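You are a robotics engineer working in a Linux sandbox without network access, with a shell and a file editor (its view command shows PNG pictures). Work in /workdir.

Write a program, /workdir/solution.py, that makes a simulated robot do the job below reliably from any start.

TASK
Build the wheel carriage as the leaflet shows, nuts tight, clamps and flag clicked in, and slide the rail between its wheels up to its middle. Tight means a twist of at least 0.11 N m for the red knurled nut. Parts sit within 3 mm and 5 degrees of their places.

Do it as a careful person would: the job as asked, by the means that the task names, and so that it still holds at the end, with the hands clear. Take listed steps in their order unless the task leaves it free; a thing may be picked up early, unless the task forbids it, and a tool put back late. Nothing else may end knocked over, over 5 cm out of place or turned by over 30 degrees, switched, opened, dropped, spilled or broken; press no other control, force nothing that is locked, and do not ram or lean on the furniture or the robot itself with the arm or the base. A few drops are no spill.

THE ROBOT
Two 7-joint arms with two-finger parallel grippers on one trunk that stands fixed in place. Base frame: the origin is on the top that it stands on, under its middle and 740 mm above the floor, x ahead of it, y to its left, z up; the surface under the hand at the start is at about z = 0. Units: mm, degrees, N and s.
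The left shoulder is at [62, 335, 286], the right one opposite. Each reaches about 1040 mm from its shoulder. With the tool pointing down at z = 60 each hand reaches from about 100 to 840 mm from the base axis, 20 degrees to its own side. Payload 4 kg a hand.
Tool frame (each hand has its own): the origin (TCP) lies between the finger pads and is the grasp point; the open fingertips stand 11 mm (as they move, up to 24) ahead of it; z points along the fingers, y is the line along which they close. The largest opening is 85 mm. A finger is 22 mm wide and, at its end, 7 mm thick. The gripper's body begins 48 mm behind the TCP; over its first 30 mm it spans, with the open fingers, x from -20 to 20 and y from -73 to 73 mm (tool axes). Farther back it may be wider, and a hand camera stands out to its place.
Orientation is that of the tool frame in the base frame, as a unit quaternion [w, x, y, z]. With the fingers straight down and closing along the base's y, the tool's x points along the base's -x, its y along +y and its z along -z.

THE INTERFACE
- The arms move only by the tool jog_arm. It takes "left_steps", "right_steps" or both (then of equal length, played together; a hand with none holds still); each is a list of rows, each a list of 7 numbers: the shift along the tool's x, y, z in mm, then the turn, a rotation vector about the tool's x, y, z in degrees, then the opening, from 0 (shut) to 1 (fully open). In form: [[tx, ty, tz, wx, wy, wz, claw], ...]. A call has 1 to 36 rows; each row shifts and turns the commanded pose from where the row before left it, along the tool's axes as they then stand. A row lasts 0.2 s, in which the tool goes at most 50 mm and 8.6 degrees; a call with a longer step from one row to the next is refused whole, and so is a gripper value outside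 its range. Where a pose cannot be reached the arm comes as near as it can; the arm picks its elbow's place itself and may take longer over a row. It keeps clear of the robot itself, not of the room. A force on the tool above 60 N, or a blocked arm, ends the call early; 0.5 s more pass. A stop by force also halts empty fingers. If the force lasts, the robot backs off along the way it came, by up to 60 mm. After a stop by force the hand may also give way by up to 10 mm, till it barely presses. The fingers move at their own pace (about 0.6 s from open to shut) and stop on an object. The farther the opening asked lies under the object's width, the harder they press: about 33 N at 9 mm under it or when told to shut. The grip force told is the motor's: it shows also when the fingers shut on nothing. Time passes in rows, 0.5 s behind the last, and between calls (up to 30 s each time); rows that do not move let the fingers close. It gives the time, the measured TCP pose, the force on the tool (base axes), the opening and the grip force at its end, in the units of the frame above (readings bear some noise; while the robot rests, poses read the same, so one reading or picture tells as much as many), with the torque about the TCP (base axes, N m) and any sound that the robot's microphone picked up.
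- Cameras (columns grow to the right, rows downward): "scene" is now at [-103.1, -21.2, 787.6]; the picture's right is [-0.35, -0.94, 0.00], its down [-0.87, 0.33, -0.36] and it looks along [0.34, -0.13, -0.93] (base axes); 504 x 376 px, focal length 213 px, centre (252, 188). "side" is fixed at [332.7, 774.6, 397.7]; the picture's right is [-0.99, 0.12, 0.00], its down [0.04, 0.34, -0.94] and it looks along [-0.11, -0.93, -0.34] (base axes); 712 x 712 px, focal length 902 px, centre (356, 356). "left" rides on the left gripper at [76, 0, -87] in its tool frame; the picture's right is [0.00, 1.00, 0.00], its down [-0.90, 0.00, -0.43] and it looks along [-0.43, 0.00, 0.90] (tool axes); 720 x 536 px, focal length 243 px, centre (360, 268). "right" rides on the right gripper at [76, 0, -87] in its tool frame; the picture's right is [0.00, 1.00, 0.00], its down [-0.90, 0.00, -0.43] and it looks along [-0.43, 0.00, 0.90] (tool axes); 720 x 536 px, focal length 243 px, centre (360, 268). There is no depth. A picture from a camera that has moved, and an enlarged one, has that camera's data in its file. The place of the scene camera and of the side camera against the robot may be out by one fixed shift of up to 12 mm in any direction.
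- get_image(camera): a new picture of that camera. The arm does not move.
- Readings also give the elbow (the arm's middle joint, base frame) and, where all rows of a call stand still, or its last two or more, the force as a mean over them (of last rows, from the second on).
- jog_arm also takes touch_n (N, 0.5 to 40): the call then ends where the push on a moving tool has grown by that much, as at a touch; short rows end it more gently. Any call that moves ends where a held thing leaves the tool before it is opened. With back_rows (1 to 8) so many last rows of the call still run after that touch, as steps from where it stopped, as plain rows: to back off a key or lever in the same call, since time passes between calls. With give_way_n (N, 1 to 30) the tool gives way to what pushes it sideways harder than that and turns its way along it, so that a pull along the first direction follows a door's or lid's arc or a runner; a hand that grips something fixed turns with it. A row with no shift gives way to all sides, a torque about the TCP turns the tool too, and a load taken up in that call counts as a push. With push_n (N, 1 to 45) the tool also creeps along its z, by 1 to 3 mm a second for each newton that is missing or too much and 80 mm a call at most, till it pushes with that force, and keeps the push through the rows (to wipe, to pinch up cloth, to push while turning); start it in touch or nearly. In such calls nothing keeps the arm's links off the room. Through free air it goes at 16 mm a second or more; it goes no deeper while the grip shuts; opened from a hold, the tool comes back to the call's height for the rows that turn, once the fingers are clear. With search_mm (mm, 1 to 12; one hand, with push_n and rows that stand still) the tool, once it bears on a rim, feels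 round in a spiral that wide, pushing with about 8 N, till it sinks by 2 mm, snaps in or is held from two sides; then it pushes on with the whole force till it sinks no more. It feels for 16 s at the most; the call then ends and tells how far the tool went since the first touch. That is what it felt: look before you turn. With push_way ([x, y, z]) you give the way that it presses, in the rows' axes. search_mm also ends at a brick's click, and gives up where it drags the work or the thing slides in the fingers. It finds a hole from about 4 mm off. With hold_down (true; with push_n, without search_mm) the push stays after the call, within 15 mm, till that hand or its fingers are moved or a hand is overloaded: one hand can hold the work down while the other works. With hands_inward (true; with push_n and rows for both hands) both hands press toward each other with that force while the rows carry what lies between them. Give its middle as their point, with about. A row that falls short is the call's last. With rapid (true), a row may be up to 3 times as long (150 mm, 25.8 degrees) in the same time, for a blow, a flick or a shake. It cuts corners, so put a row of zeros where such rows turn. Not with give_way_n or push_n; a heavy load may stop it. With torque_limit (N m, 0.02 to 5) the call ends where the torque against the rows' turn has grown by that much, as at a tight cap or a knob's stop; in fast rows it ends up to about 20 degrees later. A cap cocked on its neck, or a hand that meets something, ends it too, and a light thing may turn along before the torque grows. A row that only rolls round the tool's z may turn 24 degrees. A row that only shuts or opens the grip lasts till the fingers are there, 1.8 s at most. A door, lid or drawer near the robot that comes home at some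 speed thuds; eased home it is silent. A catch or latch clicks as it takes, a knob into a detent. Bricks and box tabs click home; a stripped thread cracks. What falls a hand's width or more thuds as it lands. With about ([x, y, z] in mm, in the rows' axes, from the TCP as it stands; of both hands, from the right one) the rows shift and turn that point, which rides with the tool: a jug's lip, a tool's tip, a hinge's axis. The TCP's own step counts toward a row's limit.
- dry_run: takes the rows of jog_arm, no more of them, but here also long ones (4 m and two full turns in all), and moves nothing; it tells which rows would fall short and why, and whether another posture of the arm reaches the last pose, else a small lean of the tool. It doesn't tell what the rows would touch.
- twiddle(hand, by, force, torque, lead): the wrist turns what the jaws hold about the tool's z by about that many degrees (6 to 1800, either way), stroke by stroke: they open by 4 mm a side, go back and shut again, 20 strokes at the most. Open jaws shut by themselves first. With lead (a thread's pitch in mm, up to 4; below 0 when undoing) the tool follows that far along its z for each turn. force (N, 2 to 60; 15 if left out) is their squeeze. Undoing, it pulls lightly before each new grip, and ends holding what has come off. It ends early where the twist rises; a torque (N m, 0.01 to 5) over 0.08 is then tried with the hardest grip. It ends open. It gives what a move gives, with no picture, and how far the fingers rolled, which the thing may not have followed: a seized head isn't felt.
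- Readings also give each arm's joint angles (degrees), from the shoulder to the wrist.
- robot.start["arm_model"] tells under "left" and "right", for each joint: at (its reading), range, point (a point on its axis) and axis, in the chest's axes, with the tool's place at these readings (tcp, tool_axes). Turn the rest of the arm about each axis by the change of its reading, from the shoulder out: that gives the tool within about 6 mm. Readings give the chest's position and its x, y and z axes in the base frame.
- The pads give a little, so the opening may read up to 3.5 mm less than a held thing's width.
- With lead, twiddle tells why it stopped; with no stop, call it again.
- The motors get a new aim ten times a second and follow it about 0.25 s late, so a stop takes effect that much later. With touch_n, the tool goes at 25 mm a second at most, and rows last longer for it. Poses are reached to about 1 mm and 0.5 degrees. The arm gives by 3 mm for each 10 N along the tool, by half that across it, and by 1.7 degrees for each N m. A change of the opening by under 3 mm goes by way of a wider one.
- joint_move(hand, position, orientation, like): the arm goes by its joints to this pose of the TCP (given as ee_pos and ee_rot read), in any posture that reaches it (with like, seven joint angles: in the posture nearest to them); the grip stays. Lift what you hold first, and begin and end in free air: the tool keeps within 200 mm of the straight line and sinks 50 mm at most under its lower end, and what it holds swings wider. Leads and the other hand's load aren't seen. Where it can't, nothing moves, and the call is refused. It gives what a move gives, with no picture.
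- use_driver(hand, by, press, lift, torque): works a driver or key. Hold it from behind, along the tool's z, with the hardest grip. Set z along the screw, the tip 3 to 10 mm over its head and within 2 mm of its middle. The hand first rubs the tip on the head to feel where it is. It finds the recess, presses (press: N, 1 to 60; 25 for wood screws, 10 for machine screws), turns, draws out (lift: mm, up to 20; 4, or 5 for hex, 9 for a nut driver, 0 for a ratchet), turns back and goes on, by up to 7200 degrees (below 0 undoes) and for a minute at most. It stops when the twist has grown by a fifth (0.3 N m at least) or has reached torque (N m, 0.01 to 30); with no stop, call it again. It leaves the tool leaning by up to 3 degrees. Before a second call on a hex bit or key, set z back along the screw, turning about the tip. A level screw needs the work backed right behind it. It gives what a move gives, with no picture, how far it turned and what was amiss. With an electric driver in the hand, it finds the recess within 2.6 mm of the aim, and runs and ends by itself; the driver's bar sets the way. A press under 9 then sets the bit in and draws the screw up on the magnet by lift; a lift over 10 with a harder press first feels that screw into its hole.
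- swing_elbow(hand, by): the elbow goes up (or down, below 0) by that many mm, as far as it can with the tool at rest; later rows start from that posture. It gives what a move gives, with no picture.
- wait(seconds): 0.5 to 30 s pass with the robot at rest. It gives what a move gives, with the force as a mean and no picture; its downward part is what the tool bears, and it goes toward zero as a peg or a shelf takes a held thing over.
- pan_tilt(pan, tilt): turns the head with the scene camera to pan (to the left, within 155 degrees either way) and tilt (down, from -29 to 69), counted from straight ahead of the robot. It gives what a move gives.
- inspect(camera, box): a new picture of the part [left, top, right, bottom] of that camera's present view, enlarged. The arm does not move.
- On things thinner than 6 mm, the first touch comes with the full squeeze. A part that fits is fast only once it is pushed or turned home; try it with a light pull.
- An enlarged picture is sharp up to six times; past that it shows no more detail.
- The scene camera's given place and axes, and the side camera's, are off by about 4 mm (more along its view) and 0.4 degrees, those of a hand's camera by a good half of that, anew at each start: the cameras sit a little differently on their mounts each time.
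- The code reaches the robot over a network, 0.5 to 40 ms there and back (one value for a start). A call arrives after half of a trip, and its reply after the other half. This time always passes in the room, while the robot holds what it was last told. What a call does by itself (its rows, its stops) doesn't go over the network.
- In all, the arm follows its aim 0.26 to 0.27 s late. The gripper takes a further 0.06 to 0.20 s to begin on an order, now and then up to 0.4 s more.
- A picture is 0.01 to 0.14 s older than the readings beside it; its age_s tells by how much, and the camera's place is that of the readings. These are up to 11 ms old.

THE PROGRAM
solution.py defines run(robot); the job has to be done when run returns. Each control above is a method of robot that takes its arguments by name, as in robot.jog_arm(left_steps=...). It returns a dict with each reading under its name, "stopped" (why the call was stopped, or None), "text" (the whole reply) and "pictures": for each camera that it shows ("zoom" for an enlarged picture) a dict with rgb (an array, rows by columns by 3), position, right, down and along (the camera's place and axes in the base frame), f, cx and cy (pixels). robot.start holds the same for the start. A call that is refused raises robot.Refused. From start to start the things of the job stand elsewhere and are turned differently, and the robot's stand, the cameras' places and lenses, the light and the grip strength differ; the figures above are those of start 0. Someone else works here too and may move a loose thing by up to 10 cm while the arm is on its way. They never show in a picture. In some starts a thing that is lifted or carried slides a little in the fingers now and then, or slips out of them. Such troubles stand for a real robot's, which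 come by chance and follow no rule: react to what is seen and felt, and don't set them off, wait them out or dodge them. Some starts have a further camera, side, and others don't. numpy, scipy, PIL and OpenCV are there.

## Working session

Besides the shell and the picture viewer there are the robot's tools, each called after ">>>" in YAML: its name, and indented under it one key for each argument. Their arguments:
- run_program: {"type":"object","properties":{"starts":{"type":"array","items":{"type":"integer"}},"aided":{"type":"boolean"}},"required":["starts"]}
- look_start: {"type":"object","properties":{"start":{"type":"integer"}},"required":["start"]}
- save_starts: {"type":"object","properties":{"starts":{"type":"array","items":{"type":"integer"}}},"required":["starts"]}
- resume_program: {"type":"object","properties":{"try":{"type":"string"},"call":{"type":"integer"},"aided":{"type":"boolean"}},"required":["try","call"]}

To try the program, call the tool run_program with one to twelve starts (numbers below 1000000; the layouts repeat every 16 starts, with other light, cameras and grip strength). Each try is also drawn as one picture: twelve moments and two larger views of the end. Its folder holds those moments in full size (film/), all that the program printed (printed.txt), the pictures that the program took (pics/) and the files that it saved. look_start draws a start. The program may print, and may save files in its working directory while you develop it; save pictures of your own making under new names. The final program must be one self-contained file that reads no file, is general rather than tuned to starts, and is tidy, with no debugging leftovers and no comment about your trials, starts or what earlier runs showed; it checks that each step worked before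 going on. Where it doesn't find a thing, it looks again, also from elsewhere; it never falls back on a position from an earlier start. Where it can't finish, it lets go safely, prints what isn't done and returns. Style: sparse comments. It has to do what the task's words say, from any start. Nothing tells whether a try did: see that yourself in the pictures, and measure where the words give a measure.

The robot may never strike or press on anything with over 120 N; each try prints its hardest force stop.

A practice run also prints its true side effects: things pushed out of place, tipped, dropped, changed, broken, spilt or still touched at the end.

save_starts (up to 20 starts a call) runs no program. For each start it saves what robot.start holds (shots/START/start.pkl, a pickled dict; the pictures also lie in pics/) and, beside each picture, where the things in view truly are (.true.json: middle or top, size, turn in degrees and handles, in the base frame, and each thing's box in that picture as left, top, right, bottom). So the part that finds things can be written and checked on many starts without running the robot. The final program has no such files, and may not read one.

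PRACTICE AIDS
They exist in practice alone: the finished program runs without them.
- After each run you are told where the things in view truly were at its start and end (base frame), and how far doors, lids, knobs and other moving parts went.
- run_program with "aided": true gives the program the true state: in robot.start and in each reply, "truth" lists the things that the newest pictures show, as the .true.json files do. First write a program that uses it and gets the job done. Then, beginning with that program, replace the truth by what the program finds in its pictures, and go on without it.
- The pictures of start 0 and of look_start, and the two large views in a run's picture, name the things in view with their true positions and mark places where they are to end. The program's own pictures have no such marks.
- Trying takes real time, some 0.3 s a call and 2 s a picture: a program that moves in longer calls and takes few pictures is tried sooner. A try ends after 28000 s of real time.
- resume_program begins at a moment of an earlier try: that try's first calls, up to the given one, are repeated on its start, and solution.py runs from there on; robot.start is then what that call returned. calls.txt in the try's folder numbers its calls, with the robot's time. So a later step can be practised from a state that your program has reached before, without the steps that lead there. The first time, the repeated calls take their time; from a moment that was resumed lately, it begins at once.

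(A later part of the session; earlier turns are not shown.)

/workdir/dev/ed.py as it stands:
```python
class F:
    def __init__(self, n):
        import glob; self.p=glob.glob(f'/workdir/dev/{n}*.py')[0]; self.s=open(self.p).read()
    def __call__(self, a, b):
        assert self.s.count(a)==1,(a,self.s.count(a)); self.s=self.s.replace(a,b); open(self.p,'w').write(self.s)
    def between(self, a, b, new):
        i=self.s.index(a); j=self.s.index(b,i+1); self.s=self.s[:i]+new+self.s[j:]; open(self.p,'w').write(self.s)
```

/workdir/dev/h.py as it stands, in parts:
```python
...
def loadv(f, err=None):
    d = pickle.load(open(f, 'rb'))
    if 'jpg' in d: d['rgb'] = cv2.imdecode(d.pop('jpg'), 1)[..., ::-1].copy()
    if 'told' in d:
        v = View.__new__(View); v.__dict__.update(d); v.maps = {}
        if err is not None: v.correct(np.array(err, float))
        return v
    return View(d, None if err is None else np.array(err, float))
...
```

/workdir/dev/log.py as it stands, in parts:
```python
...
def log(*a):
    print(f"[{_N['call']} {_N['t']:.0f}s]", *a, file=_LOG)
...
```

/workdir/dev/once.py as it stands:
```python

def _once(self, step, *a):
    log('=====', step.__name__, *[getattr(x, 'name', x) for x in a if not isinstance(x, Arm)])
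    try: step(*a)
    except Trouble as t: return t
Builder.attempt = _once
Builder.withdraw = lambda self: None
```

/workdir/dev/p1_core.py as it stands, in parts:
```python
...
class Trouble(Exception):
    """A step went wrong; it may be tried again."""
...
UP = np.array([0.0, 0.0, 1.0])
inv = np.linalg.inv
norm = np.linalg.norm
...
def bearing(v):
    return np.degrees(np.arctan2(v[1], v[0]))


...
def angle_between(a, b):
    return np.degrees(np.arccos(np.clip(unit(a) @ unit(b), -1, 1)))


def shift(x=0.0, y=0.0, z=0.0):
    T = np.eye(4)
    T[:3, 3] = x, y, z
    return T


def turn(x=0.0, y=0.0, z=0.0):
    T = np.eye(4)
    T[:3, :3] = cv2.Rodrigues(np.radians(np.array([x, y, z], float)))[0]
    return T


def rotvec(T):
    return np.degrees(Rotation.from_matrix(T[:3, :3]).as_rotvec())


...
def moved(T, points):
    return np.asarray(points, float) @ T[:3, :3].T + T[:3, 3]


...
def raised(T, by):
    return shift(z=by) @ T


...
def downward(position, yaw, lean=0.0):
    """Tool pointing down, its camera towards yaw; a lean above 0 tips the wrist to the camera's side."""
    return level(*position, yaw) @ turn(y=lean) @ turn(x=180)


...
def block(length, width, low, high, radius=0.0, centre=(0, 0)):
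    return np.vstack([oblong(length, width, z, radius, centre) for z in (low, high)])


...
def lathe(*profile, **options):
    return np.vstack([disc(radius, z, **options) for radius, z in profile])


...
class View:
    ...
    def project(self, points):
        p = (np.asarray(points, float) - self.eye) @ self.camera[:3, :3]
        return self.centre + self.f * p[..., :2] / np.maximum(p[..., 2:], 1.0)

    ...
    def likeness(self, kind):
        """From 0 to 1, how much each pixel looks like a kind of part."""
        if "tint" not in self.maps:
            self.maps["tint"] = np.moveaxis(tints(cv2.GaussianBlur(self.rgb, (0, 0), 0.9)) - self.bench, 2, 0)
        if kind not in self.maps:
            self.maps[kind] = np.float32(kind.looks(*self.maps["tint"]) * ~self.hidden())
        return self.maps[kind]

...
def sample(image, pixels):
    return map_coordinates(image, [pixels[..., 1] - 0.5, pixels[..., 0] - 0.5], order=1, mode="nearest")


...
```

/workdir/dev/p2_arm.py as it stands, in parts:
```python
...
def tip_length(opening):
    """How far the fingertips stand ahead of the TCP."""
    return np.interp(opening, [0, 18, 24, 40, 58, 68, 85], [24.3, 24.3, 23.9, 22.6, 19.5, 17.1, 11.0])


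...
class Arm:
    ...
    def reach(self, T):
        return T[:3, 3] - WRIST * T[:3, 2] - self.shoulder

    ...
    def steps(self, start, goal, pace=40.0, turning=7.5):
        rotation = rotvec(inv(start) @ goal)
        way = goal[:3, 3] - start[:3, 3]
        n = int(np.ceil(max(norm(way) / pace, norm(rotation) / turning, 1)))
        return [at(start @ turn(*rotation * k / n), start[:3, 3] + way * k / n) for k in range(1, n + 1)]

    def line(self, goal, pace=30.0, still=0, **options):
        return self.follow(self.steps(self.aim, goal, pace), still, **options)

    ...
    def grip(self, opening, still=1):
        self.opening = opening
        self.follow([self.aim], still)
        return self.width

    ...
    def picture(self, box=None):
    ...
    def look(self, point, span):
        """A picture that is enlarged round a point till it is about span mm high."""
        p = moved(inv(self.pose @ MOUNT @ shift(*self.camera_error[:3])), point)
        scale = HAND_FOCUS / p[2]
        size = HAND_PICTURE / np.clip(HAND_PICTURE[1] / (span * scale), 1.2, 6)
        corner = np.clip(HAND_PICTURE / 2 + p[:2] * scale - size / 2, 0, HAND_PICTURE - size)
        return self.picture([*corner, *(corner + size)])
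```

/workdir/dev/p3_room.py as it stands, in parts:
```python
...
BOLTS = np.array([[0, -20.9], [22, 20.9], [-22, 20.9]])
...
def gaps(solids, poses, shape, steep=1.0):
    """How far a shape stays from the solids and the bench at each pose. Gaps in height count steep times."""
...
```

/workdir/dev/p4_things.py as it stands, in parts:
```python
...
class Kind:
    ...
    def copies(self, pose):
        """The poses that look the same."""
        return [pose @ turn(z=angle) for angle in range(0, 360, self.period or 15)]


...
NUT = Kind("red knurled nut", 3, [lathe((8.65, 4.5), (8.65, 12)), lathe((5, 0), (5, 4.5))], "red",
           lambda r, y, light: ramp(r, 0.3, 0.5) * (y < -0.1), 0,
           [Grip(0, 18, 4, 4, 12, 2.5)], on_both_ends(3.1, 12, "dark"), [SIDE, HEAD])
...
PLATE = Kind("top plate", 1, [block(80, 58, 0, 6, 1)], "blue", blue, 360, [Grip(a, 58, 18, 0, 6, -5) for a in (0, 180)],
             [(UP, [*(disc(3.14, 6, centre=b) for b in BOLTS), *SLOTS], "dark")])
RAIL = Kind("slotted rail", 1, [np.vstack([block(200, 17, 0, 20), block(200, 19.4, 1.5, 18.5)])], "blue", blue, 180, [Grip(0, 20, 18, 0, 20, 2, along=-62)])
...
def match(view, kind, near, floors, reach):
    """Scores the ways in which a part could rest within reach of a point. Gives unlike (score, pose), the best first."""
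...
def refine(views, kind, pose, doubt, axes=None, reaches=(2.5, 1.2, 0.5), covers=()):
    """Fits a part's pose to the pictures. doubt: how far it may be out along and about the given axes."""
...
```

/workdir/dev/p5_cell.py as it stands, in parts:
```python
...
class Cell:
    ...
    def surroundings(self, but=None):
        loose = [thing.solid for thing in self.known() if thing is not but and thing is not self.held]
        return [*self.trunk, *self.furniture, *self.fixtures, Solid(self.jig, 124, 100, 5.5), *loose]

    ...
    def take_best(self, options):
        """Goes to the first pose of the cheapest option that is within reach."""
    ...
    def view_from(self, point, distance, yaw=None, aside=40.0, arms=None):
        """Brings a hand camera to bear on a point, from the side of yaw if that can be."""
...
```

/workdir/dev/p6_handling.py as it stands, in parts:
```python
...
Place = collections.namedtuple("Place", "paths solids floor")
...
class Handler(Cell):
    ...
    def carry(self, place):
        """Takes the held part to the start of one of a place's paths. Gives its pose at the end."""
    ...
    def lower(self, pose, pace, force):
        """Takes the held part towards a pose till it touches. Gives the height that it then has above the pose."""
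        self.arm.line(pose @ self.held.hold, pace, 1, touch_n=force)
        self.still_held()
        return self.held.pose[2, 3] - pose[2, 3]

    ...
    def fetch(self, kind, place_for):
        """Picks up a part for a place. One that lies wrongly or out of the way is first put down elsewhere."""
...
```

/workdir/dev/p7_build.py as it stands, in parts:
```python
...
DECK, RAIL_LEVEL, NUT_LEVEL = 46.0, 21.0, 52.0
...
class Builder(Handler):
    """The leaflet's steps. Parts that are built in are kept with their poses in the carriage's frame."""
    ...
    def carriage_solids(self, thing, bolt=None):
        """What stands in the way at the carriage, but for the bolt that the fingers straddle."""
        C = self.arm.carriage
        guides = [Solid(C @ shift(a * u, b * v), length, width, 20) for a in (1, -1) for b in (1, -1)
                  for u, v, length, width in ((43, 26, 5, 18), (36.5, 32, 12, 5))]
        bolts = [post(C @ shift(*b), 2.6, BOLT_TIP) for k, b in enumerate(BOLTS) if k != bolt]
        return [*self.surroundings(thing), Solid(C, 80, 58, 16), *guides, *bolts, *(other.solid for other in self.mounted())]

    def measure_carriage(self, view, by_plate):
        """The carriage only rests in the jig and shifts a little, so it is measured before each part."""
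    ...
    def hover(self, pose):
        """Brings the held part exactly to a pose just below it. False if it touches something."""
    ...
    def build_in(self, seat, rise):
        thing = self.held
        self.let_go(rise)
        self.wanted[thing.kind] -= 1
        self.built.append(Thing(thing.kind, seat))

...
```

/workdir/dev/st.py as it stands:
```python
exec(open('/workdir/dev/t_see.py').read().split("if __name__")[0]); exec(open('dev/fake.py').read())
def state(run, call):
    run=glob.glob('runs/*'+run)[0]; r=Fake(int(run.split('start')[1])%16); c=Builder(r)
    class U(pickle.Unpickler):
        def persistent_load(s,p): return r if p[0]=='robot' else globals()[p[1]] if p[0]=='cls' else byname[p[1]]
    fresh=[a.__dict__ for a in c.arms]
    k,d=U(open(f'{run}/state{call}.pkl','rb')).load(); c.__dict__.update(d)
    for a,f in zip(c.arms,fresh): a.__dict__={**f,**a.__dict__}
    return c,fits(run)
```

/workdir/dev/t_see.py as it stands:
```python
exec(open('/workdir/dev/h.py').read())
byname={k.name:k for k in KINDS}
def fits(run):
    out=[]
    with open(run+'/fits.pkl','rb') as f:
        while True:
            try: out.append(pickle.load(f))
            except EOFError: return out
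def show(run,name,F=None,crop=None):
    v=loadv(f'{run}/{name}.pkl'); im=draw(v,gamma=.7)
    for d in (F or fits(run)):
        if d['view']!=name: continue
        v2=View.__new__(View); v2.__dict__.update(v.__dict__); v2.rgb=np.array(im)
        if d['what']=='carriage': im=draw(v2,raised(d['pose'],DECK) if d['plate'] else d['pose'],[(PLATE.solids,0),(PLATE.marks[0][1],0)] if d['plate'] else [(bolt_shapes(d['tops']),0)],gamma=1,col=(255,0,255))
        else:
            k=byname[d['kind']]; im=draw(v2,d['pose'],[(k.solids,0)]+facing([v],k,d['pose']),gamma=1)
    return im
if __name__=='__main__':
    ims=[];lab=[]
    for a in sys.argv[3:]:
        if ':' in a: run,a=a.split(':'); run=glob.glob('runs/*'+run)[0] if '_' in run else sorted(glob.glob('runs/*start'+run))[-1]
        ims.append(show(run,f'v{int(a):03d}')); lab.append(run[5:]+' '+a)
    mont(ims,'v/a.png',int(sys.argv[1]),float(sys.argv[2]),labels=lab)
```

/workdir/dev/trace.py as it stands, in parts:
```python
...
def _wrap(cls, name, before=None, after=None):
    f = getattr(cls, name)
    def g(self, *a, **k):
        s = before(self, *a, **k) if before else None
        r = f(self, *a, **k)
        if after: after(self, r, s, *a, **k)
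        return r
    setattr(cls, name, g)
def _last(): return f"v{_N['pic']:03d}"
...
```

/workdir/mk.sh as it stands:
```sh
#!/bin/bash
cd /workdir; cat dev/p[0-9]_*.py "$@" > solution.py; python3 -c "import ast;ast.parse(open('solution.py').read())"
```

```bash
cd /workdir; cat > /tmp/z.py <<'E'
exec(open('/workdir/dev/t_zoom.py').read().split("if __name__=='__main__':\n    ims")[0])
run='runs/024_start43'
F=fits(run)
views=[loadv(f'{run}/v{n:03d}.pkl') for n in (12,13)]
T=[d for d in F if d['view']=='v012'][0]['pose']; C=raised(T,-21)
if C[0,1]<0: C=C@turn(z=180)
for vs in (views,views[:1],views[1:]):
    sh,deck=refine(vs,PLATE,raised(C,46),[1,1,0,0,0,1.5],covers=[moved(C,lathe((9,52),(9,64),centre=b)) for b in BOLTS]); print('plate',sh,deck[:3,3],bearing(deck[:2,0]))
C=raised(deck,-46)
cover=[moved(C,block(82,60,16,52))]
for w,c in ((19.4,1.2),(19.7,.7),(20,.5)):
  RAIL.solids=[np.vstack([block(200, w-2*c, (20-w)/2, 10+w/2), block(200, w, 10-w/2+c, 10+w/2-c)])]
  for du in (0,-4,4):
    sh,seen=refine(views,RAIL,C@shift(du,0,21),[5,2,3,3,3,2],C,(5,2.5,1.2,.5),cover); d=inv(C)@seen
    print(w,du,f'{sh:.2f}',moved(d,RAIL.middle),rotvec(d))
for v in views:
    e=[]
    for side in (1,-1):
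        u = np.arange(50, 220, 0.2)
        lines = [[[side * x, y, 40] for x in u] for y in range(-8, 9, 2)]
        blue = np.sort(sample(v.likeness(RAIL), v.project(moved(C, lines))), 0)[-3] > 0.5
        e.append(u[blue][-1]-100)
    print(e)
E
python3 /tmp/z.py
```

```text
plate 0.6963123644251626 [244.7   9.6  46. ] -89.94737075231087
plate 0.7272727272727273 [244.83   9.55  46.  ] -89.91797881461653
plate 0.7 [244.59   9.65  46.  ] -89.9745188027164
19.4 0 0.69 [ 2.27 -0.51 30.69] [-3.45 -0.04  0.07]
19.4 -4 0.70 [ 2.15 -0.51 30.71] [-3.45 -0.03  0.07]
19.4 4 0.69 [ 2.55 -0.51 30.69] [-3.48 -0.04  0.07]
19.7 0 0.65 [ 2.46  0.26 29.67] [ 4.68 -0.02  0.06]
19.7 -4 0.66 [ 2.28  0.26 29.68] [ 4.66 -0.02  0.06]
19.7 4 0.65 [ 2.47  0.26 29.67] [ 4.68 -0.02  0.06]
20 0 0.65 [ 2.44  0.45 28.97] [ 6.2  -0.02  0.06]
20 -4 0.65 [ 2.4   0.45 28.97] [ 6.2  -0.02  0.06]
20 4 0.65 [ 2.45  0.45 28.97] [ 6.2  -0.02  0.06]
[np.float64(2.200000000000742), np.float64(-2.7999999999993292)]
[np.float64(1.8000000000007361), np.float64(-2.7999999999993292)]
```

```bash
cd /workdir; python3 - <<'E'
exec(open('dev/ed.py').read())
f=F('p4')
f('np.vstack([block(200, 17, 0, 20), block(200, 19.4, 1.5, 18.5)])','np.vstack([block(200, 18, 0, 20), block(200, 19.6, 1, 19)])')
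f=F('p7')
f('RAIL_GRIP = 64.0\n','RAIL_RUN = 152.0\n')
f.between('''    def enter_rail''','''    def steps(''','''    def check_rail(self):
        """Measures how the rail sits in the fingers. Its pitch is less plain to see, so a slight one is ignored."""
        view, rail = self.arm.picture(), self.held
        pose = view.tool @ inv(rail.hold)
        flat, pitched = (refine([view], RAIL, pose, [0, 1, free, 0, free, 1], pose, (4, 2.5, 1.2, 0.5))[1] for free in (0, 8))
        droop = moved(inv(pose) @ pitched, [100, 0, 0])[2]
        rail.hold = inv(pitched if abs(droop) > 3.5 else flat) @ view.tool

    def slide_rail(self):
        """Slides the rail in between the wheels in one stroke, for it would tip if it were let go on the way."""
        def place_for(thing):
            seats = RAIL.copies(raised(self.arm.carriage, RAIL_LEVEL))
            paths = [[T @ shift(-RAIL_RUN, 0, 30), T @ shift(-RAIL_RUN), T] for T in seats]
            body = np.c_[RAIL.skin, np.zeros(len(RAIL.skin))]
            paths = [path for path in paths if gaps(self.surroundings(thing), path, body).min() > 2]
            if not paths:
                raise Trouble("there is no room for the rail")
            return Place(paths, self.carriage_solids(thing), None)

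        self.fetch(RAIL, place_for)
        arm, rail = self.arm, self.held
        seat = inv(arm.carriage) @ self.carry(place_for(rail))
        for aside in ((0, 0), (0, 1.5), (0, -1.5), (1.2, 0), (-1.2, 0), (0, 3), (0, -3), (0, 4.5)):
            self.check_rail()
            end = arm.carriage @ seat @ shift(1, *aside)
            self.hover(end @ shift(-RAIL_RUN))
            self.lower(end, 3, 7)
            if norm(rail.pose[:3, 3] - end[:3, 3]) < 12:
                return self.build_in(seat, 45)
            arm.line(end @ shift(-RAIL_RUN) @ rail.hold, 6)
        raise Trouble("the rail does not go in between the wheels")

    def see_rail(self):
        """The rail's pose in the carriage, from pictures taken on both its sides."""
        arm, views = self.arm, []
        middle = moved(arm.carriage, [0, 0, 40])
        for side in (90, -90):
            if self.view_from(middle, 150, bearing(arm.carriage[:2, 0]) + side, 0, [arm]):
                views.append(arm.look(middle, 210))
        if not views:
            raise Trouble("the rail cannot be looked at")
        self.measure_carriage(views[-1], True)
        u = np.arange(-140, 140, 0.2)
        lines = moved(arm.carriage, [[[x, v, RAIL_LEVEL + 19] for x in u] for v in range(-8, 9, 2)])
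        blue = np.sort(sample(views[-1].likeness(RAIL), views[-1].project(lines)), 0)[-3] > 0.5
        if not blue.any() or abs(np.ptp(u[blue]) - RAIL.size[0]) > 8:
            raise Trouble("the rail is not to be seen in the carriage")
        pose = arm.carriage @ shift(u[blue][[0, -1]].mean(), 0, RAIL_LEVEL)
        _, pose = refine(views, RAIL, pose, [0, 1, 2, 0, 3, 1], pose, covers=[moved(arm.carriage, block(82, 60, 16, 52))])
        return inv(arm.carriage) @ pose

    def centre_rail(self):
        """Shifts the rail by its end till its middle is between the wheels."""
        arm, hold = self.arm, downward([-72, 0, 2 + tip_length(20)], 0)
        for _ in range(4):
            seen = self.see_rail()
            along, _, height = seen[:3, 3]
            if abs(height - RAIL_LEVEL) > 3 or angle_between(seen[:3, 2], UP) > 3.5:
                raise Trouble("the rail sits askew between the wheels")
            if abs(along) < 1.3:
                return
            paths = [[raised(T, 45), T, shift(*-along * arm.carriage[:3, 0]) @ T] for T in RAIL.copies(arm.carriage @ seen)]
            ways = self.ways(paths, hold, 34, self.carriage_solids(None)[:-1], 0)
            best = self.take_best([way._replace(opening=34) for way in ways if way.arm is arm])
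            if best is None or arm.line(best.poses[1], 5, 2, touch_n=4):
                raise Trouble("the rail's end cannot be reached")
            arm.grip(0)
            arm.line(best.poses[2], 1, 2, touch_n=10)
            arm.grip(34)
            arm.line(raised(arm.aim, 45), 15)
        raise Trouble("the rail does not stay at its middle")

''')
f('self.enter_rail','self.slide_rail')
E
cat > dev/x7.py <<'E'

def _tr(c):
    return [(t['centre'], t['yaw'], t['tilt'], t['foot_top_z']) for t in c.robot.truth or [] if t['name'] in ('slotted rail', 'top plate')]
_wrap(Builder, 'see_rail', after=lambda c, r, s: log('TRUE', _tr(c)))
_wrap(Builder, 'check_rail', after=lambda c, r, s: log('TRUE', _tr(c)))
_st = Builder.steps
Builder.steps = lambda self: _st(self)[-2:]
E
cat >> dev/trace.py <<'E'
_wrap(Builder, 'see_rail', after=lambda c, r, s: log('see rail', _last(), r[:3, 3], rotvec(r)))
_wrap(Builder, 'check_rail', lambda c: c.held.hold, lambda c, r, s: log('rail hold', _last(), (s @ inv(c.held.hold))[:3, 3], rotvec(s @ inv(c.held.hold))))
E
./mk.sh dev/log.py dev/trace.py dev/resume.py dev/x7.py dev/once.py
```

```text
(no output)
```

>>> resume_program:
  try: "020_start43"
  call: 461
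  aided: true

```text
start 43: the program ran to its end; ended at 1164 s after 33 calls; force stops 0; side effects: none; picture: runs/025_start43/film.png
truly, at the start (base frame, mm): round spacer middle [254.0, -108.0, 5.0], turned -107.0 degrees; guide wheel middle [268.0, 113.0, 5.0], turned 113.0 degrees; round spacer middle [277.0, 163.0, 5.0], turned -10.0 degrees; round spacer middle [276.0, 308.0, 5.0], turned -95.0 degrees; guide wheel middle [353.0, 181.0, 5.0], turned -117.0 degrees; round spacer middle [205.0, 116.0, 5.0], turned 49.0 degrees; guide wheel middle [322.0, 234.0, 5.0], turned -90.0 degrees; round spacer middle [436.0, 188.0, 5.0], turned -179.0 degrees; hex spacer middle [105.0, 35.0, 5.0], turned -6.0 degrees; top plate middle [356.0, -164.0, 18.0], turned -96.0 degrees; slotted rail middle [427.0, 43.0, 10.0], turned -87.0 degrees; red knurled nut middle [127.0, -78.0, 6.0], turned -93.0 degrees; red knurled nut middle [197.0, -95.0, 6.0], turned 15.0 degrees; red knurled nut middle [149.0, -221.0, 6.0], turned 20.0 degrees; belt clamp middle [334.0, -227.0, 16.0], turned -96.0 degrees; belt clamp middle [287.0, -253.0, 7.0], turned 77.0 degrees
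truly, at the end (base frame, mm): round spacer middle [266.0, 32.0, 21.0], turned -169.0 degrees; guide wheel middle [223.0, 10.0, 31.0], turned -18.0 degrees; round spacer middle [266.0, 32.0, 41.0], turned -100.0 degrees; guide wheel middle [266.0, -12.0, 31.0], turned -166.0 degrees; guide wheel middle [266.0, 32.0, 31.0], turned -95.0 degrees; hex spacer middle [224.0, 10.0, 21.0], turned -28.0 degrees; top plate middle [245.0, 11.0, 49.0], turned -90.0 degrees; slotted rail middle [244.0, 10.0, 30.0], turned 90.0 degrees; red knurled nut middle [266.0, -12.0, 59.0], turned -87.0 degrees; red knurled nut middle [224.0, 10.0, 59.0], turned 20.0 degrees; red knurled nut middle [266.0, 32.0, 59.0], turned 27.0 degrees; belt clamp middle [334.0, -227.0, 16.0], turned -96.0 degrees; belt clamp middle [287.0, -253.0, 7.0], turned 77.0 degrees; sensor flag middle [368.0, -248.0, 21.0], turned -96.0 degrees; carriage plate middle [245.0, 10.0, 37.0], turned -90.0 degrees; clamp holder middle [352.0, -204.0, 8.0], turned -96.0 degrees
494 calls 1164 s; real 73 []
```

```bash
cd /workdir; grep -v " go " runs/025_start43/log.txt | cut -c1-300
```

```text
[461 0s] ===== slide_rail
[463 1112s] jump left True [ 14.  25. -56. 111.  26.  56.  82.] [ 53.  15.  -2. 113.   1.  51. 108.]
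[466 1114s] examine v001 True rail [427.5  42.   10. ] tilt 0 yaw 93 sc 2.22
[469 1118s] best left price 2.5 [424.5 103.9  26.2] yaw -87 swing 0 open 34 of 12
[473 1124s] picked v002 slotted rail w 20.2 20.2 hold [61.3 -0.  15.2] r [0.  0.2 0. ]
[477 1132s] jump left True [ 84.  33.  48.  94. -27.  65. -31.] [ 54.  28.   0.  92.   0.  60. -56.]
[480 1136s] best left price 2.1 [245.7 -52.4  46.4] yaw 91 swing 0 open None of 1
[481 1136s] rail hold v003 [ 0.  -0.3 -0. ] [-0.  -0.  -0.2]
[481 1136s] TRUE [([245.0, 10.0, 49.0], -90.0, 0, [46.0, 52.0]), ([248.0, -144.0, 60.0], 90.0, 0, [50.0, 71.0])]
[482 1138s] lower to 21.0 f6: +-0.3 side [0.3 0.3] F [ 0.5 -0.5 -0.6] 
[483 1139s] lower to 21.0 f6: +-0.5 side [ 0.8 -1.3] F [ 0.2 -0.1 -0.4] 
[486 1152s] lower to 21.0 f7: +0.1 side [-1.2  0.6] F [-0.1 -0.1 -1.4] 
[488 1154s] ===== centre_rail
[494 1164s] carriage v005 [-0.9 -0.1] -0.3deg [0.69]
[494 1164s] see rail v005 [ 1.  -0.6 19.7] [ 0.  -0.2  0.1]
[494 1164s] TRUE [([245.0, 11.0, 49.0], -90.0, 0, [46.0, 52.0]), ([244.0, 10.0, 30.0], 90.0, 1, [20.0, 41.0])]
```

```bash
cd /workdir
grep "=====" runs/020_start44/log.txt | cut -c1-80 | tail -12; grep "=====" runs/020_start33/log.txt | cut -c1-80; cat dev/fake.py; cat > /tmp/z.py <<'E'
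exec(open('/workdir/dev/st.py').read())
import re
run='020_start44'
calls=[int(m[1]) for l in open(f'runs/{run}/log.txt') if (m:=re.match(r'\[(\d+) .*===== tighten (\d)',l))]
for call,bolt in zip(calls,range(3)):
    c,_=state(run,call); nut=c.built[-1]; grasp=downward([0, 0, 3.5 + tip_length(18)], 0)
    print(call,c.arm.side,[round(norm(a.reach(a.carriage@nut.pose@grasp))) for a in c.arms])
    paths = [[raised(T, 40), T] for T in NUT.copies(c.arm.carriage @ nut.pose)]
    ways = c.ways(paths, grasp, 27, c.carriage_solids(None, bolt), 2.5)
    print([(w.arm.side,round(w.price,1)) for w in ways][:40])
E
python3 /tmp/z.py
```

```text
[177 236s] ===== thread guide wheel 1 real 312
[197 260s] ===== thread guide wheel 2 real 342
[236 305s] ===== thread round spacer 0 real 398
[272 344s] ===== thread round spacer 1 real 440
[292 368s] ===== thread round spacer 2 real 471
[314 400s] ===== thread top plate real 508
[334 426s] ===== thread red knurled nut 0 real 550
[354 447s] ===== tighten 0 real 579
[399 856s] ===== thread red knurled nut 1 real 1397
[644 1128s] ===== tighten 1 real 1909
[716 1243s] ===== g real 2178
[718 1245s] ===== park real 2180
[0 0s] ===== prepare real 0
[79 120s] ===== thread hex spacer 0 real 148
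[120 164s] ===== thread round spacer 1 real 208
[140 192s] ===== thread round spacer 2 real 243
[160 217s] ===== thread guide wheel 0 real 279
[182 246s] ===== thread guide wheel 1 real 309
[216 287s] ===== thread guide wheel 2 real 356
[255 348s] ===== thread round spacer 0 real 416
[286 384s] ===== thread round spacer 1 real 460
[306 408s] ===== thread round spacer 2 real 486
[326 438s] ===== thread top plate real 520
[346 465s] ===== thread red knurled nut 0 real 557
[366 486s] ===== tighten 0 real 585
[373 662s] ===== thread red knurled nut 1 real 1089
[393 684s] ===== tighten 1 real 1117
[400 868s] ===== thread red knurled nut 2 real 1602
[420 890s] ===== tighten 2 real 1633
[427 1076s] ===== click_in sensor flag (0, 18.56) real 2123
[504 1182s] ===== click_in belt clamp (29, -14) real 2252
[527 1216s] ===== click_in belt clamp (-29, -14) real 2312
[550 1252s] ===== enter_rail real 2371
[571 1286s] ===== centre_rail real 2442
[581 1301s] ===== g real 2468
[583 1304s] ===== park real 2470
"""kinematic stand-in for offline planning tests"""
class Fake:
    class Refused(Exception): pass
    def __init__(self, s):
        self.start = pickle.load(open(f'/workdir/shots/{s}/start.pkl','rb')); self.t=0; self.lifts=0
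        self.k = {x: Arm(self, x) for x in ('left','right')}
        self.q = {x: self.k[x].joints for x in self.k}; self.T = {x: self.k[x].pose for x in self.k}; self.w={x:85. for x in self.k}; self.trail=[]
    def reply(self, text=''):
        r = dict(stopped=None, text=text, time_s=self.t)
        for x in self.k:
            a,b,c,w = Rotation.from_matrix(self.T[x][:3,:3]).as_quat()
            r.update({x+'_ee_pos': self.T[x][:3,3], x+'_ee_rot': [w,a,b,c], x+'_ft_force':[0,0,0], x+'_torque':[0,0,0], x+'_grip_width': self.w[x], x+'_joint angles': self.q[x]})
        return r
    def play(self, k, real):
        x = 'left' if 'left_steps' in k else 'right'; a=self.k[x]; T,q=self.T[x],self.q[x]; bad=False
        for r in k[x+'_steps']:
            G = T@shift(*r[:3])@turn(*r[3:6])
            if real: assert norm(r[:3])<=50 and norm(r[3:6])<=8.6, r
            for P in a.steps(T,G): q=a.track(q,P)
            T=G; bad |= a.leeway(q)<0 or norm(a.chain(q)[2][:3,3]-T[:3,3])>3
            if real: self.trail.append((x,q)); self.t+=.2; self.w[x]=r[6]*85
        if real: self.T[x],self.q[x]=T,q; self.t+=.5
        return self.reply(('out of reach' if real else 'would fall short') if bad else '')
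    def jog_arm(self, **k): return self.play(k, True)
    def dry_run(self, **k): return self.play(k, False)
    def swing_elbow(self, hand, by):
        a=self.k[hand]; self.q[hand]=a.track(a.track((a.posture(self.T[hand])[0]+self.q[hand])/2, self.T[hand]),self.T[hand]); self.t+=2; self.lifts+=1; return self.reply()
    def joint_move(self, hand, position, orientation, like):
        w,x,y,z=orientation; T=shift(*position); T[:3,:3]=Rotation.from_quat([x,y,z,w]).as_matrix(); a=self.k[hand]
        self.jumps=getattr(self,'jumps',0)+1
        self.T[hand]=T; self.q[hand]=a.track(np.array(like),T); self.t+=4; return self.reply()
354 right [249, 597]
[('right', np.float64(2.0)), ('left', np.float64(2.8)), ('right', np.float64(2.1)), ('left', np.float64(2.8)), ('right', np.float64(2.1)), ('left', np.float64(2.8)), ('right', np.float64(2.1)), ('left', np.float64(2.8)), ('right', np.float64(2.2)), ('left', np.float64(2.8)), ('right', np.float64(2.2)), ('left', np.float64(2.8)), ('right', np.float64(2.2)), ('left', np.float64(2.8)), ('right', np.float64(2.3)), ('left', np.float64(3.2)), ('right', np.float64(2.3)), ('left', np.float64(4.4)), ('right', np.float64(2.4)), ('right', np.float64(2.4)), ('right', np.float64(2.4)), ('left', np.float64(4.0)), ('right', np.float64(2.5)), ('left', np.float64(2.8)), ('right', np.float64(2.4)), ('left', np.float64(2.8)), ('right', np.float64(2.4)), ('left', np.float64(2.8)), ('left', np.float64(2.8)), ('left', np.float64(2.8)), ('right', np.float64(2.4)), ('left', np.float64(2.8)), ('right', np.float64(2.2)), ('left', np.float64(2.8)), ('right', np.float64(2.2)), ('left', np.float64(2.8)), ('right', np.float64(2.2)), ('left', np.float64(2.8)), ('right', np.float64(2.1)), ('left', np.float64(2.8))]
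644 right [291, 599]
[('right', np.float64(0.3)), ('left', np.float64(4.2)), ('right', np.float64(0.3)), ('right', np.float64(0.4)), ('right', np.float64(0.4)), ('left', np.float64(4.2)), ('right', np.float64(0.4)), ('left', np.float64(3.0)), ('right', np.float64(0.5)), ('left', np.float64(2.8)), ('right', np.float64(1.7)), ('left', np.float64(2.8)), ('left', np.float64(2.8)), ('left', np.float64(2.8)), ('right', np.float64(2.2)), ('left', np.float64(2.8)), ('right', np.float64(1.1)), ('left', np.float64(2.8)), ('right', np.float64(0.7)), ('left', np.float64(2.8)), ('right', np.float64(0.7)), ('left', np.float64(2.8)), ('right', np.float64(0.7)), ('left', np.float64(2.8)), ('right', np.float64(0.7)), ('left', np.float64(2.8)), ('right', np.float64(0.6)), ('left', np.float64(2.8)), ('right', np.float64(0.6)), ('left', np.float64(2.8)), ('right', np.float64(0.5)), ('left', np.float64(2.8)), ('right', np.float64(0.5)), ('left', np.float64(2.8)), ('right', np.float64(0.5)), ('left', np.float64(2.8)), ('right', np.float64(0.4)), ('left', np.float64(2.8)), ('right', np.float64(0.4)), ('left', np.float64(2.8))]
```

```bash
cd /workdir; ./mk.sh dev/log.py dev/trace.py
```

```text
(no output)
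```

>>> run_program:
  starts: [60,57,62,58,50,53,61,54]

```text
start 60: the program ran to its end; ended at 1420 s after 680 calls; force stops 0; side effects: none; picture: runs/026_start60/film.png
truly, at the start (base frame, mm): round spacer middle [444.0, -392.0, 5.0], turned 106.0 degrees; guide wheel middle [162.0, -175.0, 5.0], turned -6.0 degrees; round spacer middle [321.0, -147.0, 5.0], turned 161.0 degrees; round spacer middle [357.0, -167.0, 5.0], turned -99.0 degrees; guide wheel middle [129.0, -68.0, 5.0], turned -138.0 degrees; round spacer middle [336.0, -14.0, 5.0], turned -169.0 degrees; guide wheel middle [208.0, -87.0, 5.0], turned -71.0 degrees; round spacer middle [165.0, -104.0, 5.0], turned 23.0 degrees; hex spacer middle [90.0, -1.0, 5.0], turned -150.0 degrees; top plate middle [472.0, -252.0, 18.0], turned -36.0 degrees; slotted rail middle [284.0, -40.0, 10.0], turned -39.0 degrees; red knurled nut middle [256.0, -380.0, 6.0], turned -43.0 degrees; red knurled nut middle [333.0, -291.0, 6.0], turned -51.0 degrees; red knurled nut middle [285.0, -361.0, 6.0], turned -45.0 degrees; belt clamp middle [515.0, -303.0, 16.0], turned -36.0 degrees; belt clamp middle [581.0, -345.0, 10.0], turned 37.0 degrees
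truly, at the end (base frame, mm): round spacer middle [272.0, -178.0, 41.0], turned 122.0 degrees; guide wheel middle [258.0, -224.0, 31.0], turned -5.0 degrees; round spacer middle [304.0, -209.0, 21.0], turned 176.0 degrees; round spacer middle [272.0, -178.0, 21.0], turned 164.0 degrees; guide wheel middle [272.0, -178.0, 31.0], turned -121.0 degrees; round spacer middle [303.0, -209.0, 41.0], turned -149.0 degrees; guide wheel middle [304.0, -209.0, 31.0], turned -49.0 degrees; round spacer middle [258.0, -224.0, 41.0], turned 22.0 degrees; hex spacer middle [258.0, -224.0, 21.0], turned -165.0 degrees; top plate middle [273.0, -209.0, 49.0], turned -44.0 degrees; slotted rail middle [273.0, -208.0, 30.0], turned -47.0 degrees; red knurled nut middle [272.0, -178.0, 59.0], turned -36.0 degrees; red knurled nut middle [258.0, -223.0, 59.0], turned -45.0 degrees; red knurled nut middle [303.0, -209.0, 59.0], turned -44.0 degrees; belt clamp middle [284.0, -239.0, 56.0], turned -44.0 degrees; belt clamp middle [242.0, -199.0, 56.0], turned 136.0 degrees
680 calls 1420 s; real 1838 []

start 57: the program ran to its end; ended at 1294 s after 581 calls; force stops 0; side effects: none; picture: runs/026_start57/film.png
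truly, at the start (base frame, mm): round spacer middle [184.0, -514.0, 5.0], turned 58.0 degrees; guide wheel middle [221.0, -158.0, 5.0], turned -20.0 degrees; round spacer middle [288.0, -493.0, 5.0], turned -112.0 degrees; round spacer middle [320.0, -200.0, 5.0], turned 80.0 degrees; guide wheel middle [160.0, -132.0, 5.0], turned -33.0 degrees; round spacer middle [328.0, -414.0, 5.0], turned -153.0 degrees; guide wheel middle [186.0, -36.0, 5.0], turned -17.0 degrees; round spacer middle [213.0, -334.0, 5.0], turned 110.0 degrees; hex spacer middle [267.0, 17.0, 5.0], turned 129.0 degrees; top plate middle [472.0, -306.0, 18.0], turned -70.0 degrees; slotted rail middle [352.0, -142.0, 10.0], turned -46.0 degrees; red knurled nut middle [362.0, -382.0, 6.0], turned -155.0 degrees; red knurled nut middle [188.0, -458.0, 6.0], turned -37.0 degrees; red knurled nut middle [407.0, -477.0, 6.0], turned -12.0 degrees; belt clamp middle [480.0, -373.0, 16.0], turned -70.0 degrees; belt clamp middle [492.0, -406.0, 16.0], turned -70.0 degrees
truly, at the end (base frame, mm): round spacer middle [272.0, -248.0, 41.0], turned 4.0 degrees; guide wheel middle [257.0, -294.0, 31.0], turned -19.0 degrees; round spacer middle [303.0, -279.0, 41.0], turned 36.0 degrees; round spacer middle [271.0, -249.0, 21.0], turned -25.0 degrees; guide wheel middle [303.0, -279.0, 31.0], turned 78.0 degrees; round spacer middle [257.0, -294.0, 41.0], turned -154.0 degrees; guide wheel middle [272.0, -248.0, 31.0], turned -79.0 degrees; round spacer middle [303.0, -279.0, 21.0], turned 49.0 degrees; hex spacer middle [258.0, -294.0, 21.0], turned 16.0 degrees; top plate middle [273.0, -278.0, 49.0], turned -45.0 degrees; slotted rail middle [270.0, -277.0, 29.0], turned 136.0 degrees; red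 knurled nut middle [258.0, -294.0, 59.0], turned -104.0 degrees; red knurled nut middle [303.0, -280.0, 59.0], turned -28.0 degrees; red knurled nut middle [272.0, -249.0, 59.0], turned -110.0 degrees; belt clamp middle [283.0, -309.0, 56.0], turned -45.0 degrees; belt clamp middle [242.0, -268.0, 56.0], turned -45.0 degrees
581 calls 1294 s; real 1803 []

start 62: the program ran to its end; ended at 1473 s after 735 calls; force stops 0; side effects: none; picture: runs/026_start62/film.png
truly, at the start (base frame, mm): round spacer middle [281.0, -52.0, 5.0], turned -170.0 degrees; guide wheel middle [254.0, 66.0, 5.0], turned -87.0 degrees; round spacer middle [204.0, 67.0, 5.0], turned 26.0 degrees; round spacer middle [272.0, -125.0, 5.0], turned 19.0 degrees; guide wheel middle [223.0, 141.0, 5.0], turned 25.0 degrees; round spacer middle [110.0, -105.0, 5.0], turned 77.0 degrees; guide wheel middle [284.0, 167.0, 5.0], turned -56.0 degrees; round spacer middle [148.0, 92.0, 5.0], turned 178.0 degrees; hex spacer middle [63.0, -78.0, 5.0], turned -85.0 degrees; top plate middle [286.0, -208.0, 18.0], turned -119.0 degrees; slotted rail middle [360.0, 30.0, 10.0], turned -90.0 degrees; red knurled nut middle [160.0, -141.0, 6.0], turned -81.0 degrees; red knurled nut middle [147.0, -195.0, 6.0], turned -54.0 degrees; red knurled nut middle [94.0, -142.0, 6.0], turned -98.0 degrees; belt clamp middle [241.0, -257.0, 16.0], turned -119.0 degrees; belt clamp middle [207.0, -284.0, 15.0], turned -31.0 degrees
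truly, at the end (base frame, mm): round spacer middle [217.0, -62.0, 21.0], turned -47.0 degrees; guide wheel middle [174.0, -40.0, 31.0], turned -94.0 degrees; round spacer middle [217.0, -18.0, 21.0], turned 33.0 degrees; round spacer middle [217.0, -62.0, 41.0], turned -15.0 degrees; guide wheel middle [217.0, -62.0, 31.0], turned 36.0 degrees; round spacer middle [174.0, -40.0, 41.0], turned 72.0 degrees; guide wheel middle [217.0, -18.0, 31.0], turned 27.0 degrees; round spacer middle [217.0, -18.0, 41.0], turned -102.0 degrees; hex spacer middle [174.0, -40.0, 21.0], turned -91.0 degrees; top plate middle [195.0, -40.0, 49.0], turned -89.0 degrees; slotted rail middle [195.0, -40.0, 30.0], turned -91.0 degrees; red knurled nut middle [174.0, -40.0, 59.0], turned -80.0 degrees; red knurled nut middle [216.0, -18.0, 59.0], turned -31.0 degrees; red knurled nut middle [216.0, -62.0, 59.0], turned -76.0 degrees; belt clamp middle [181.0, -70.0, 56.0], turned -91.0 degrees; belt clamp middle [181.0, -12.0, 56.0], turned -88.0 degrees
Stopped: the rail sits askew between the wheels. Not done: bring the rail to its middle.
735 calls 1473 s; real 2232 ['the rail sits askew between the wheels', 'the rail sits askew between the wheels', 'the rail sits askew between the wheels', 'the rail sits askew between the wheels', 'the rail sits askew between the wheels', 'the rail sits askew between the wheels']

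start 58: the program ran to its end; ended at 1247 s after 560 calls; force stops 0; side effects: none; picture: runs/026_start58/film.png
truly, at the start (base frame, mm): round spacer middle [198.0, -154.0, 5.0], turned -8.0 degrees; guide wheel middle [183.0, -85.0, 5.0], turned -80.0 degrees; round spacer middle [353.0, -103.0, 5.0], turned 144.0 degrees; round spacer middle [168.0, -283.0, 5.0], turned -165.0 degrees; guide wheel middle [261.0, -57.0, 5.0], turned -63.0 degrees; round spacer middle [420.0, -156.0, 5.0], turned -56.0 degrees; guide wheel middle [176.0, -17.0, 5.0], turned -82.0 degrees; round spacer middle [271.0, 92.0, 5.0], turned 28.0 degrees; hex spacer middle [220.0, 23.0, 5.0], turned 144.0 degrees; top plate middle [500.0, -222.0, 18.0], turned -52.0 degrees; slotted rail middle [408.0, -55.0, 10.0], turned -39.0 degrees; red knurled nut middle [379.0, -275.0, 6.0], turned -71.0 degrees; red knurled nut middle [443.0, -318.0, 6.0], turned -24.0 degrees; red knurled nut middle [475.0, -382.0, 6.0], turned -10.0 degrees; belt clamp middle [527.0, -283.0, 16.0], turned -52.0 degrees; belt clamp middle [549.0, -310.0, 16.0], turned -52.0 degrees
truly, at the end (base frame, mm): round spacer middle [306.0, -143.0, 21.0], turned -8.0 degrees; guide wheel middle [338.0, -174.0, 31.0], turned -82.0 degrees; round spacer middle [338.0, -174.0, 21.0], turned 143.0 degrees; round spacer middle [338.0, -174.0, 41.0], turned -168.0 degrees; guide wheel middle [292.0, -189.0, 31.0], turned -119.0 degrees; round spacer middle [293.0, -189.0, 41.0], turned -133.0 degrees; guide wheel middle [307.0, -143.0, 31.0], turned -83.0 degrees; round spacer middle [307.0, -143.0, 41.0], turned 28.0 degrees; hex spacer middle [293.0, -189.0, 21.0], turned 112.0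 degrees; top plate middle [308.0, -174.0, 49.0], turned -45.0 degrees; slotted rail middle [309.0, -175.0, 30.0], turned -45.0 degrees; red knurled nut middle [293.0, -189.0, 59.0], turned -69.0 degrees; red knurled nut middle [338.0, -174.0, 59.0], turned -22.0 degrees; red knurled nut middle [307.0, -143.0, 59.0], turned -8.0 degrees; belt clamp middle [319.0, -205.0, 56.0], turned -45.0 degrees; belt clamp middle [278.0, -164.0, 56.0], turned -45.0 degrees
560 calls 1247 s; real 1720 ['the round spacer is not between the fingers']

start 50: the program ran to its end; ended at 1386 s after 677 calls; force stops 0; side effects: none; picture: runs/026_start50/film.png
truly, at the start (base frame, mm): round spacer middle [151.0, -115.0, 5.0], turned -127.0 degrees; guide wheel middle [257.0, 136.0, 5.0], turned -111.0 degrees; round spacer middle [74.0, 36.0, 5.0], turned 93.0 degrees; round spacer middle [315.0, 117.0, 5.0], turned 57.0 degrees; guide wheel middle [334.0, 184.0, 5.0], turned -125.0 degrees; round spacer middle [294.0, -74.0, 5.0], turned 21.0 degrees; guide wheel middle [419.0, 243.0, 5.0], turned -83.0 degrees; round spacer middle [256.0, 232.0, 5.0], turned -72.0 degrees; hex spacer middle [450.0, 323.0, 5.0], turned 176.0 degrees; top plate middle [324.0, -176.0, 18.0], turned -102.0 degrees; slotted rail middle [400.0, 47.0, 10.0], turned -81.0 degrees; red knurled nut middle [58.0, -56.0, 6.0], turned -159.0 degrees; red knurled nut middle [201.0, -112.0, 6.0], turned -115.0 degrees; red knurled nut middle [104.0, -189.0, 6.0], turned -53.0 degrees; belt clamp middle [295.0, -237.0, 16.0], turned -102.0 degrees; belt clamp middle [288.0, -271.0, 16.0], turned -102.0 degrees
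truly, at the end (base frame, mm): round spacer middle [224.0, 10.0, 41.0], turned -56.0 degrees; guide wheel middle [224.0, 10.0, 31.0], turned -36.0 degrees; round spacer middle [266.0, -11.0, 41.0], turned 22.0 degrees; round spacer middle [266.0, 33.0, 21.0], turned 12.0 degrees; guide wheel middle [267.0, -12.0, 31.0], turned 162.0 degrees; round spacer middle [266.0, -11.0, 21.0], turned 19.0 degrees; guide wheel middle [266.0, 32.0, 31.0], turned -98.0 degrees; round spacer middle [266.0, 32.0, 41.0], turned -86.0 degrees; hex spacer middle [224.0, 10.0, 21.0], turned 159.0 degrees; top plate middle [245.0, 11.0, 49.0], turned -90.0 degrees; slotted rail middle [245.0, 10.0, 30.0], turned 90.0 degrees; red knurled nut middle [266.0, -12.0, 59.0], turned -151.0 degrees; red knurled nut middle [224.0, 10.0, 59.0], turned -113.0 degrees; red knurled nut middle [266.0, 32.0, 59.0], turned -46.0 degrees; belt clamp middle [231.0, -18.0, 56.0], turned -90.0 degrees; belt clamp middle [231.0, 39.0, 56.0], turned -89.0 degrees
677 calls 1386 s; real 1861 []

start 53: the program ran to its end; ended at 1266 s after 563 calls; force stops 0; side effects: none; picture: runs/026_start53/film.png
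truly, at the start (base frame, mm): round spacer middle [249.0, -119.0, 5.0], turned 30.0 degrees; guide wheel middle [191.0, 176.0, 5.0], turned -64.0 degrees; round spacer middle [233.0, -158.0, 5.0], turned 78.0 degrees; round spacer middle [115.0, -74.0, 5.0], turned 162.0 degrees; guide wheel middle [256.0, 113.0, 5.0], turned -74.0 degrees; round spacer middle [88.0, 63.0, 5.0], turned -20.0 degrees; guide wheel middle [293.0, 179.0, 5.0], turned -37.0 degrees; round spacer middle [312.0, 90.0, 5.0], turned 87.0 degrees; hex spacer middle [125.0, 24.0, 5.0], turned -48.0 degrees; top plate middle [337.0, -178.0, 18.0], turned -99.0 degrees; slotted rail middle [359.0, 62.0, 10.0], turned -81.0 degrees; red knurled nut middle [68.0, -33.0, 6.0], turned -106.0 degrees; red knurled nut middle [103.0, -129.0, 6.0], turned -90.0 degrees; red knurled nut middle [172.0, -89.0, 6.0], turned -80.0 degrees; belt clamp middle [311.0, -239.0, 16.0], turned -99.0 degrees; belt clamp middle [306.0, -274.0, 16.0], turned -99.0 degrees
truly, at the end (base frame, mm): round spacer middle [266.0, 32.0, 21.0], turned -121.0 degrees; guide wheel middle [266.0, 32.0, 31.0], turned -28.0 degrees; round spacer middle [266.0, 32.0, 41.0], turned 68.0 degrees; round spacer middle [223.0, 10.0, 41.0], turned 105.0 degrees; guide wheel middle [223.0, 10.0, 31.0], turned -120.0 degrees; round spacer middle [266.0, -12.0, 41.0], turned 75.0 degrees; guide wheel middle [266.0, -12.0, 31.0], turned 30.0 degrees; round spacer middle [266.0, -12.0, 21.0], turned -150.0 degrees; hex spacer middle [224.0, 10.0, 21.0], turned -31.0 degrees; top plate middle [245.0, 11.0, 49.0], turned -90.0 degrees; slotted rail middle [245.0, 13.0, 29.0], turned 91.0 degrees; red knurled nut middle [266.0, -12.0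, 59.0], turned -103.0 degrees; red knurled nut middle [266.0, 32.0, 59.0], turned -92.0 degrees; red knurled nut middle [224.0, 10.0, 59.0], turned -80.0 degrees; belt clamp middle [231.0, -18.0, 56.0], turned -91.0 degrees; belt clamp middle [231.0, 40.0, 56.0], turned -90.0 degrees
563 calls 1266 s; real 1731 []

start 61: the program ran to its end; ended at 1737 s after 1090 calls; force stops 0; side effects: vc base was pushed out of place; picture: runs/026_start61/film.png
truly, at the start (base frame, mm): round spacer middle [185.0, 275.0, 5.0], turned 139.0 degrees; guide wheel middle [302.0, -53.0, 5.0], turned 81.0 degrees; round spacer middle [115.0, -158.0, 5.0], turned 81.0 degrees; round spacer middle [80.0, 208.0, 5.0], turned -112.0 degrees; guide wheel middle [189.0, 146.0, 5.0], turned -116.0 degrees; round spacer middle [348.0, -61.0, 5.0], turned 14.0 degrees; guide wheel middle [329.0, 220.0, 5.0], turned -72.0 degrees; round spacer middle [262.0, -128.0, 5.0], turned 66.0 degrees; hex spacer middle [245.0, 99.0, 5.0], turned 151.0 degrees; top plate middle [219.0, -227.0, 18.0], turned -99.0 degrees; slotted rail middle [331.0, 83.0, 10.0], turned -93.0 degrees; red knurled nut middle [47.0, -181.0, 6.0], turned 144.0 degrees; red knurled nut middle [103.0, -92.0, 6.0], turned -64.0 degrees; red knurled nut middle [91.0, -192.0, 6.0], turned -108.0 degrees; belt clamp middle [192.0, -289.0, 16.0], turned -99.0 degrees; belt clamp middle [187.0, -324.0, 16.0], turned -99.0 degrees
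truly, at the end (base frame, mm): round spacer middle [299.0, -77.0, 32.0], turned 137.0 degrees; guide wheel middle [256.0, -96.0, 22.0], turned 76.0 degrees; round spacer middle [298.0, -77.0, 12.0], turned 138.0 degrees; round spacer middle [295.0, -121.0, 32.0], turned -144.0 degrees; guide wheel middle [295.0, -121.0, 22.0], turned -117.0 degrees; round spacer middle [255.0, -96.0, 32.0], turned 8.0 degrees; guide wheel middle [298.0, -77.0, 22.0], turned -76.0 degrees; round spacer middle [295.0, -121.0, 12.0], turned 63.0 degrees; hex spacer middle [255.0, -96.0, 12.0], turned 144.0 degrees; top plate middle [276.0, -98.0, 40.0], turned -94.0 degrees; slotted rail middle [331.0, 83.0, 10.0], turned -93.0 degrees; red knurled nut middle [298.0, -77.0, 55.0], turned 143.0 degrees; red knurled nut middle [255.0, -96.0, 50.0], turned -67.0 degrees; red knurled nut middle [295.0, -121.0, 50.0], turned -111.0 degrees; belt clamp middle [192.0, -289.0, 16.0], turned -99.0 degrees; belt clamp middle [187.0, -324.0, 16.0], turned -99.0 degrees
Stopped: no red knurled nut is to be found. Not done: put a nut on the second bolt of the pair; tighten the nut on the second bolt of the pair; click the sensor flag in; click a belt clamp in; click a belt clamp in; slide the rail in; bring the rail to its middle.
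1090 calls 1737 s; real 1905 ['the carriage is not in its place in the jig', 'no red knurled nut is to be found', 'no red knurled nut is to be found', 'no red knurled nut is to be found', 'no red knurled nut is to be found', 'no red knurled nut is to be found']

start 54: the program ran to its end; ended at 1274 s after 581 calls; force stops 0; side effects: none; picture: runs/026_start54/film.png
truly, at the start (base frame, mm): round spacer middle [265.0, -49.0, 5.0], turned 110.0 degrees; guide wheel middle [319.0, -151.0, 5.0], turned -171.0 degrees; round spacer middle [519.0, -218.0, 5.0], turned 11.0 degrees; round spacer middle [107.0, -94.0, 5.0], turned -51.0 degrees; guide wheel middle [254.0, -137.0, 5.0], turned 147.0 degrees; round spacer middle [90.0, -172.0, 5.0], turned -26.0 degrees; guide wheel middle [231.0, -91.0, 5.0], turned -45.0 degrees; round spacer middle [432.0, -254.0, 5.0], turned 153.0 degrees; hex spacer middle [252.0, -234.0, 5.0], turned -166.0 degrees; top plate middle [496.0, -410.0, 18.0], turned -29.0 degrees; slotted rail middle [415.0, -145.0, 10.0], turned -50.0 degrees; red knurled nut middle [228.0, -445.0, 6.0], turned 39.0 degrees; red knurled nut middle [374.0, -393.0, 6.0], turned -75.0 degrees; red knurled nut middle [312.0, -438.0, 6.0], turned -83.0 degrees; belt clamp middle [545.0, -456.0, 16.0], turned -29.0 degrees; belt clamp middle [576.0, -473.0, 16.0], turned -29.0 degrees
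truly, at the end (base frame, mm): round spacer middle [328.0, -294.0, 41.0], turned 116.0 degrees; guide wheel middle [328.0, -294.0, 31.0], turned -163.0 degrees; round spacer middle [342.0, -248.0, 21.0], turned -3.0 degrees; round spacer middle [342.0, -248.0, 41.0], turned -65.0 degrees; guide wheel middle [374.0, -279.0, 31.0], turned 26.0 degrees; round spacer middle [373.0, -279.0, 41.0], turned -143.0 degrees; guide wheel middle [343.0, -248.0, 31.0], turned -32.0 degrees; round spacer middle [374.0, -279.0, 21.0], turned 26.0 degrees; hex spacer middle [328.0, -293.0, 21.0], turned -162.0 degrees; top plate middle [344.0, -278.0, 49.0], turned -45.0 degrees; slotted rail middle [340.0, -276.0, 29.0], turned 136.0 degrees; red knurled nut middle [342.0, -248.0, 59.0], turned 48.0 degrees; red knurled nut middle [328.0, -293.0, 59.0], turned -69.0 degrees; red knurled nut middle [373.0, -279.0, 59.0], turned -76.0 degrees; belt clamp middle [354.0, -309.0, 56.0], turned -46.0 degrees; belt clamp middle [313.0, -268.0, 56.0], turned -44.0 degrees
581 calls 1274 s; real 1677 ['the round spacer slipped out of the fingers']
```

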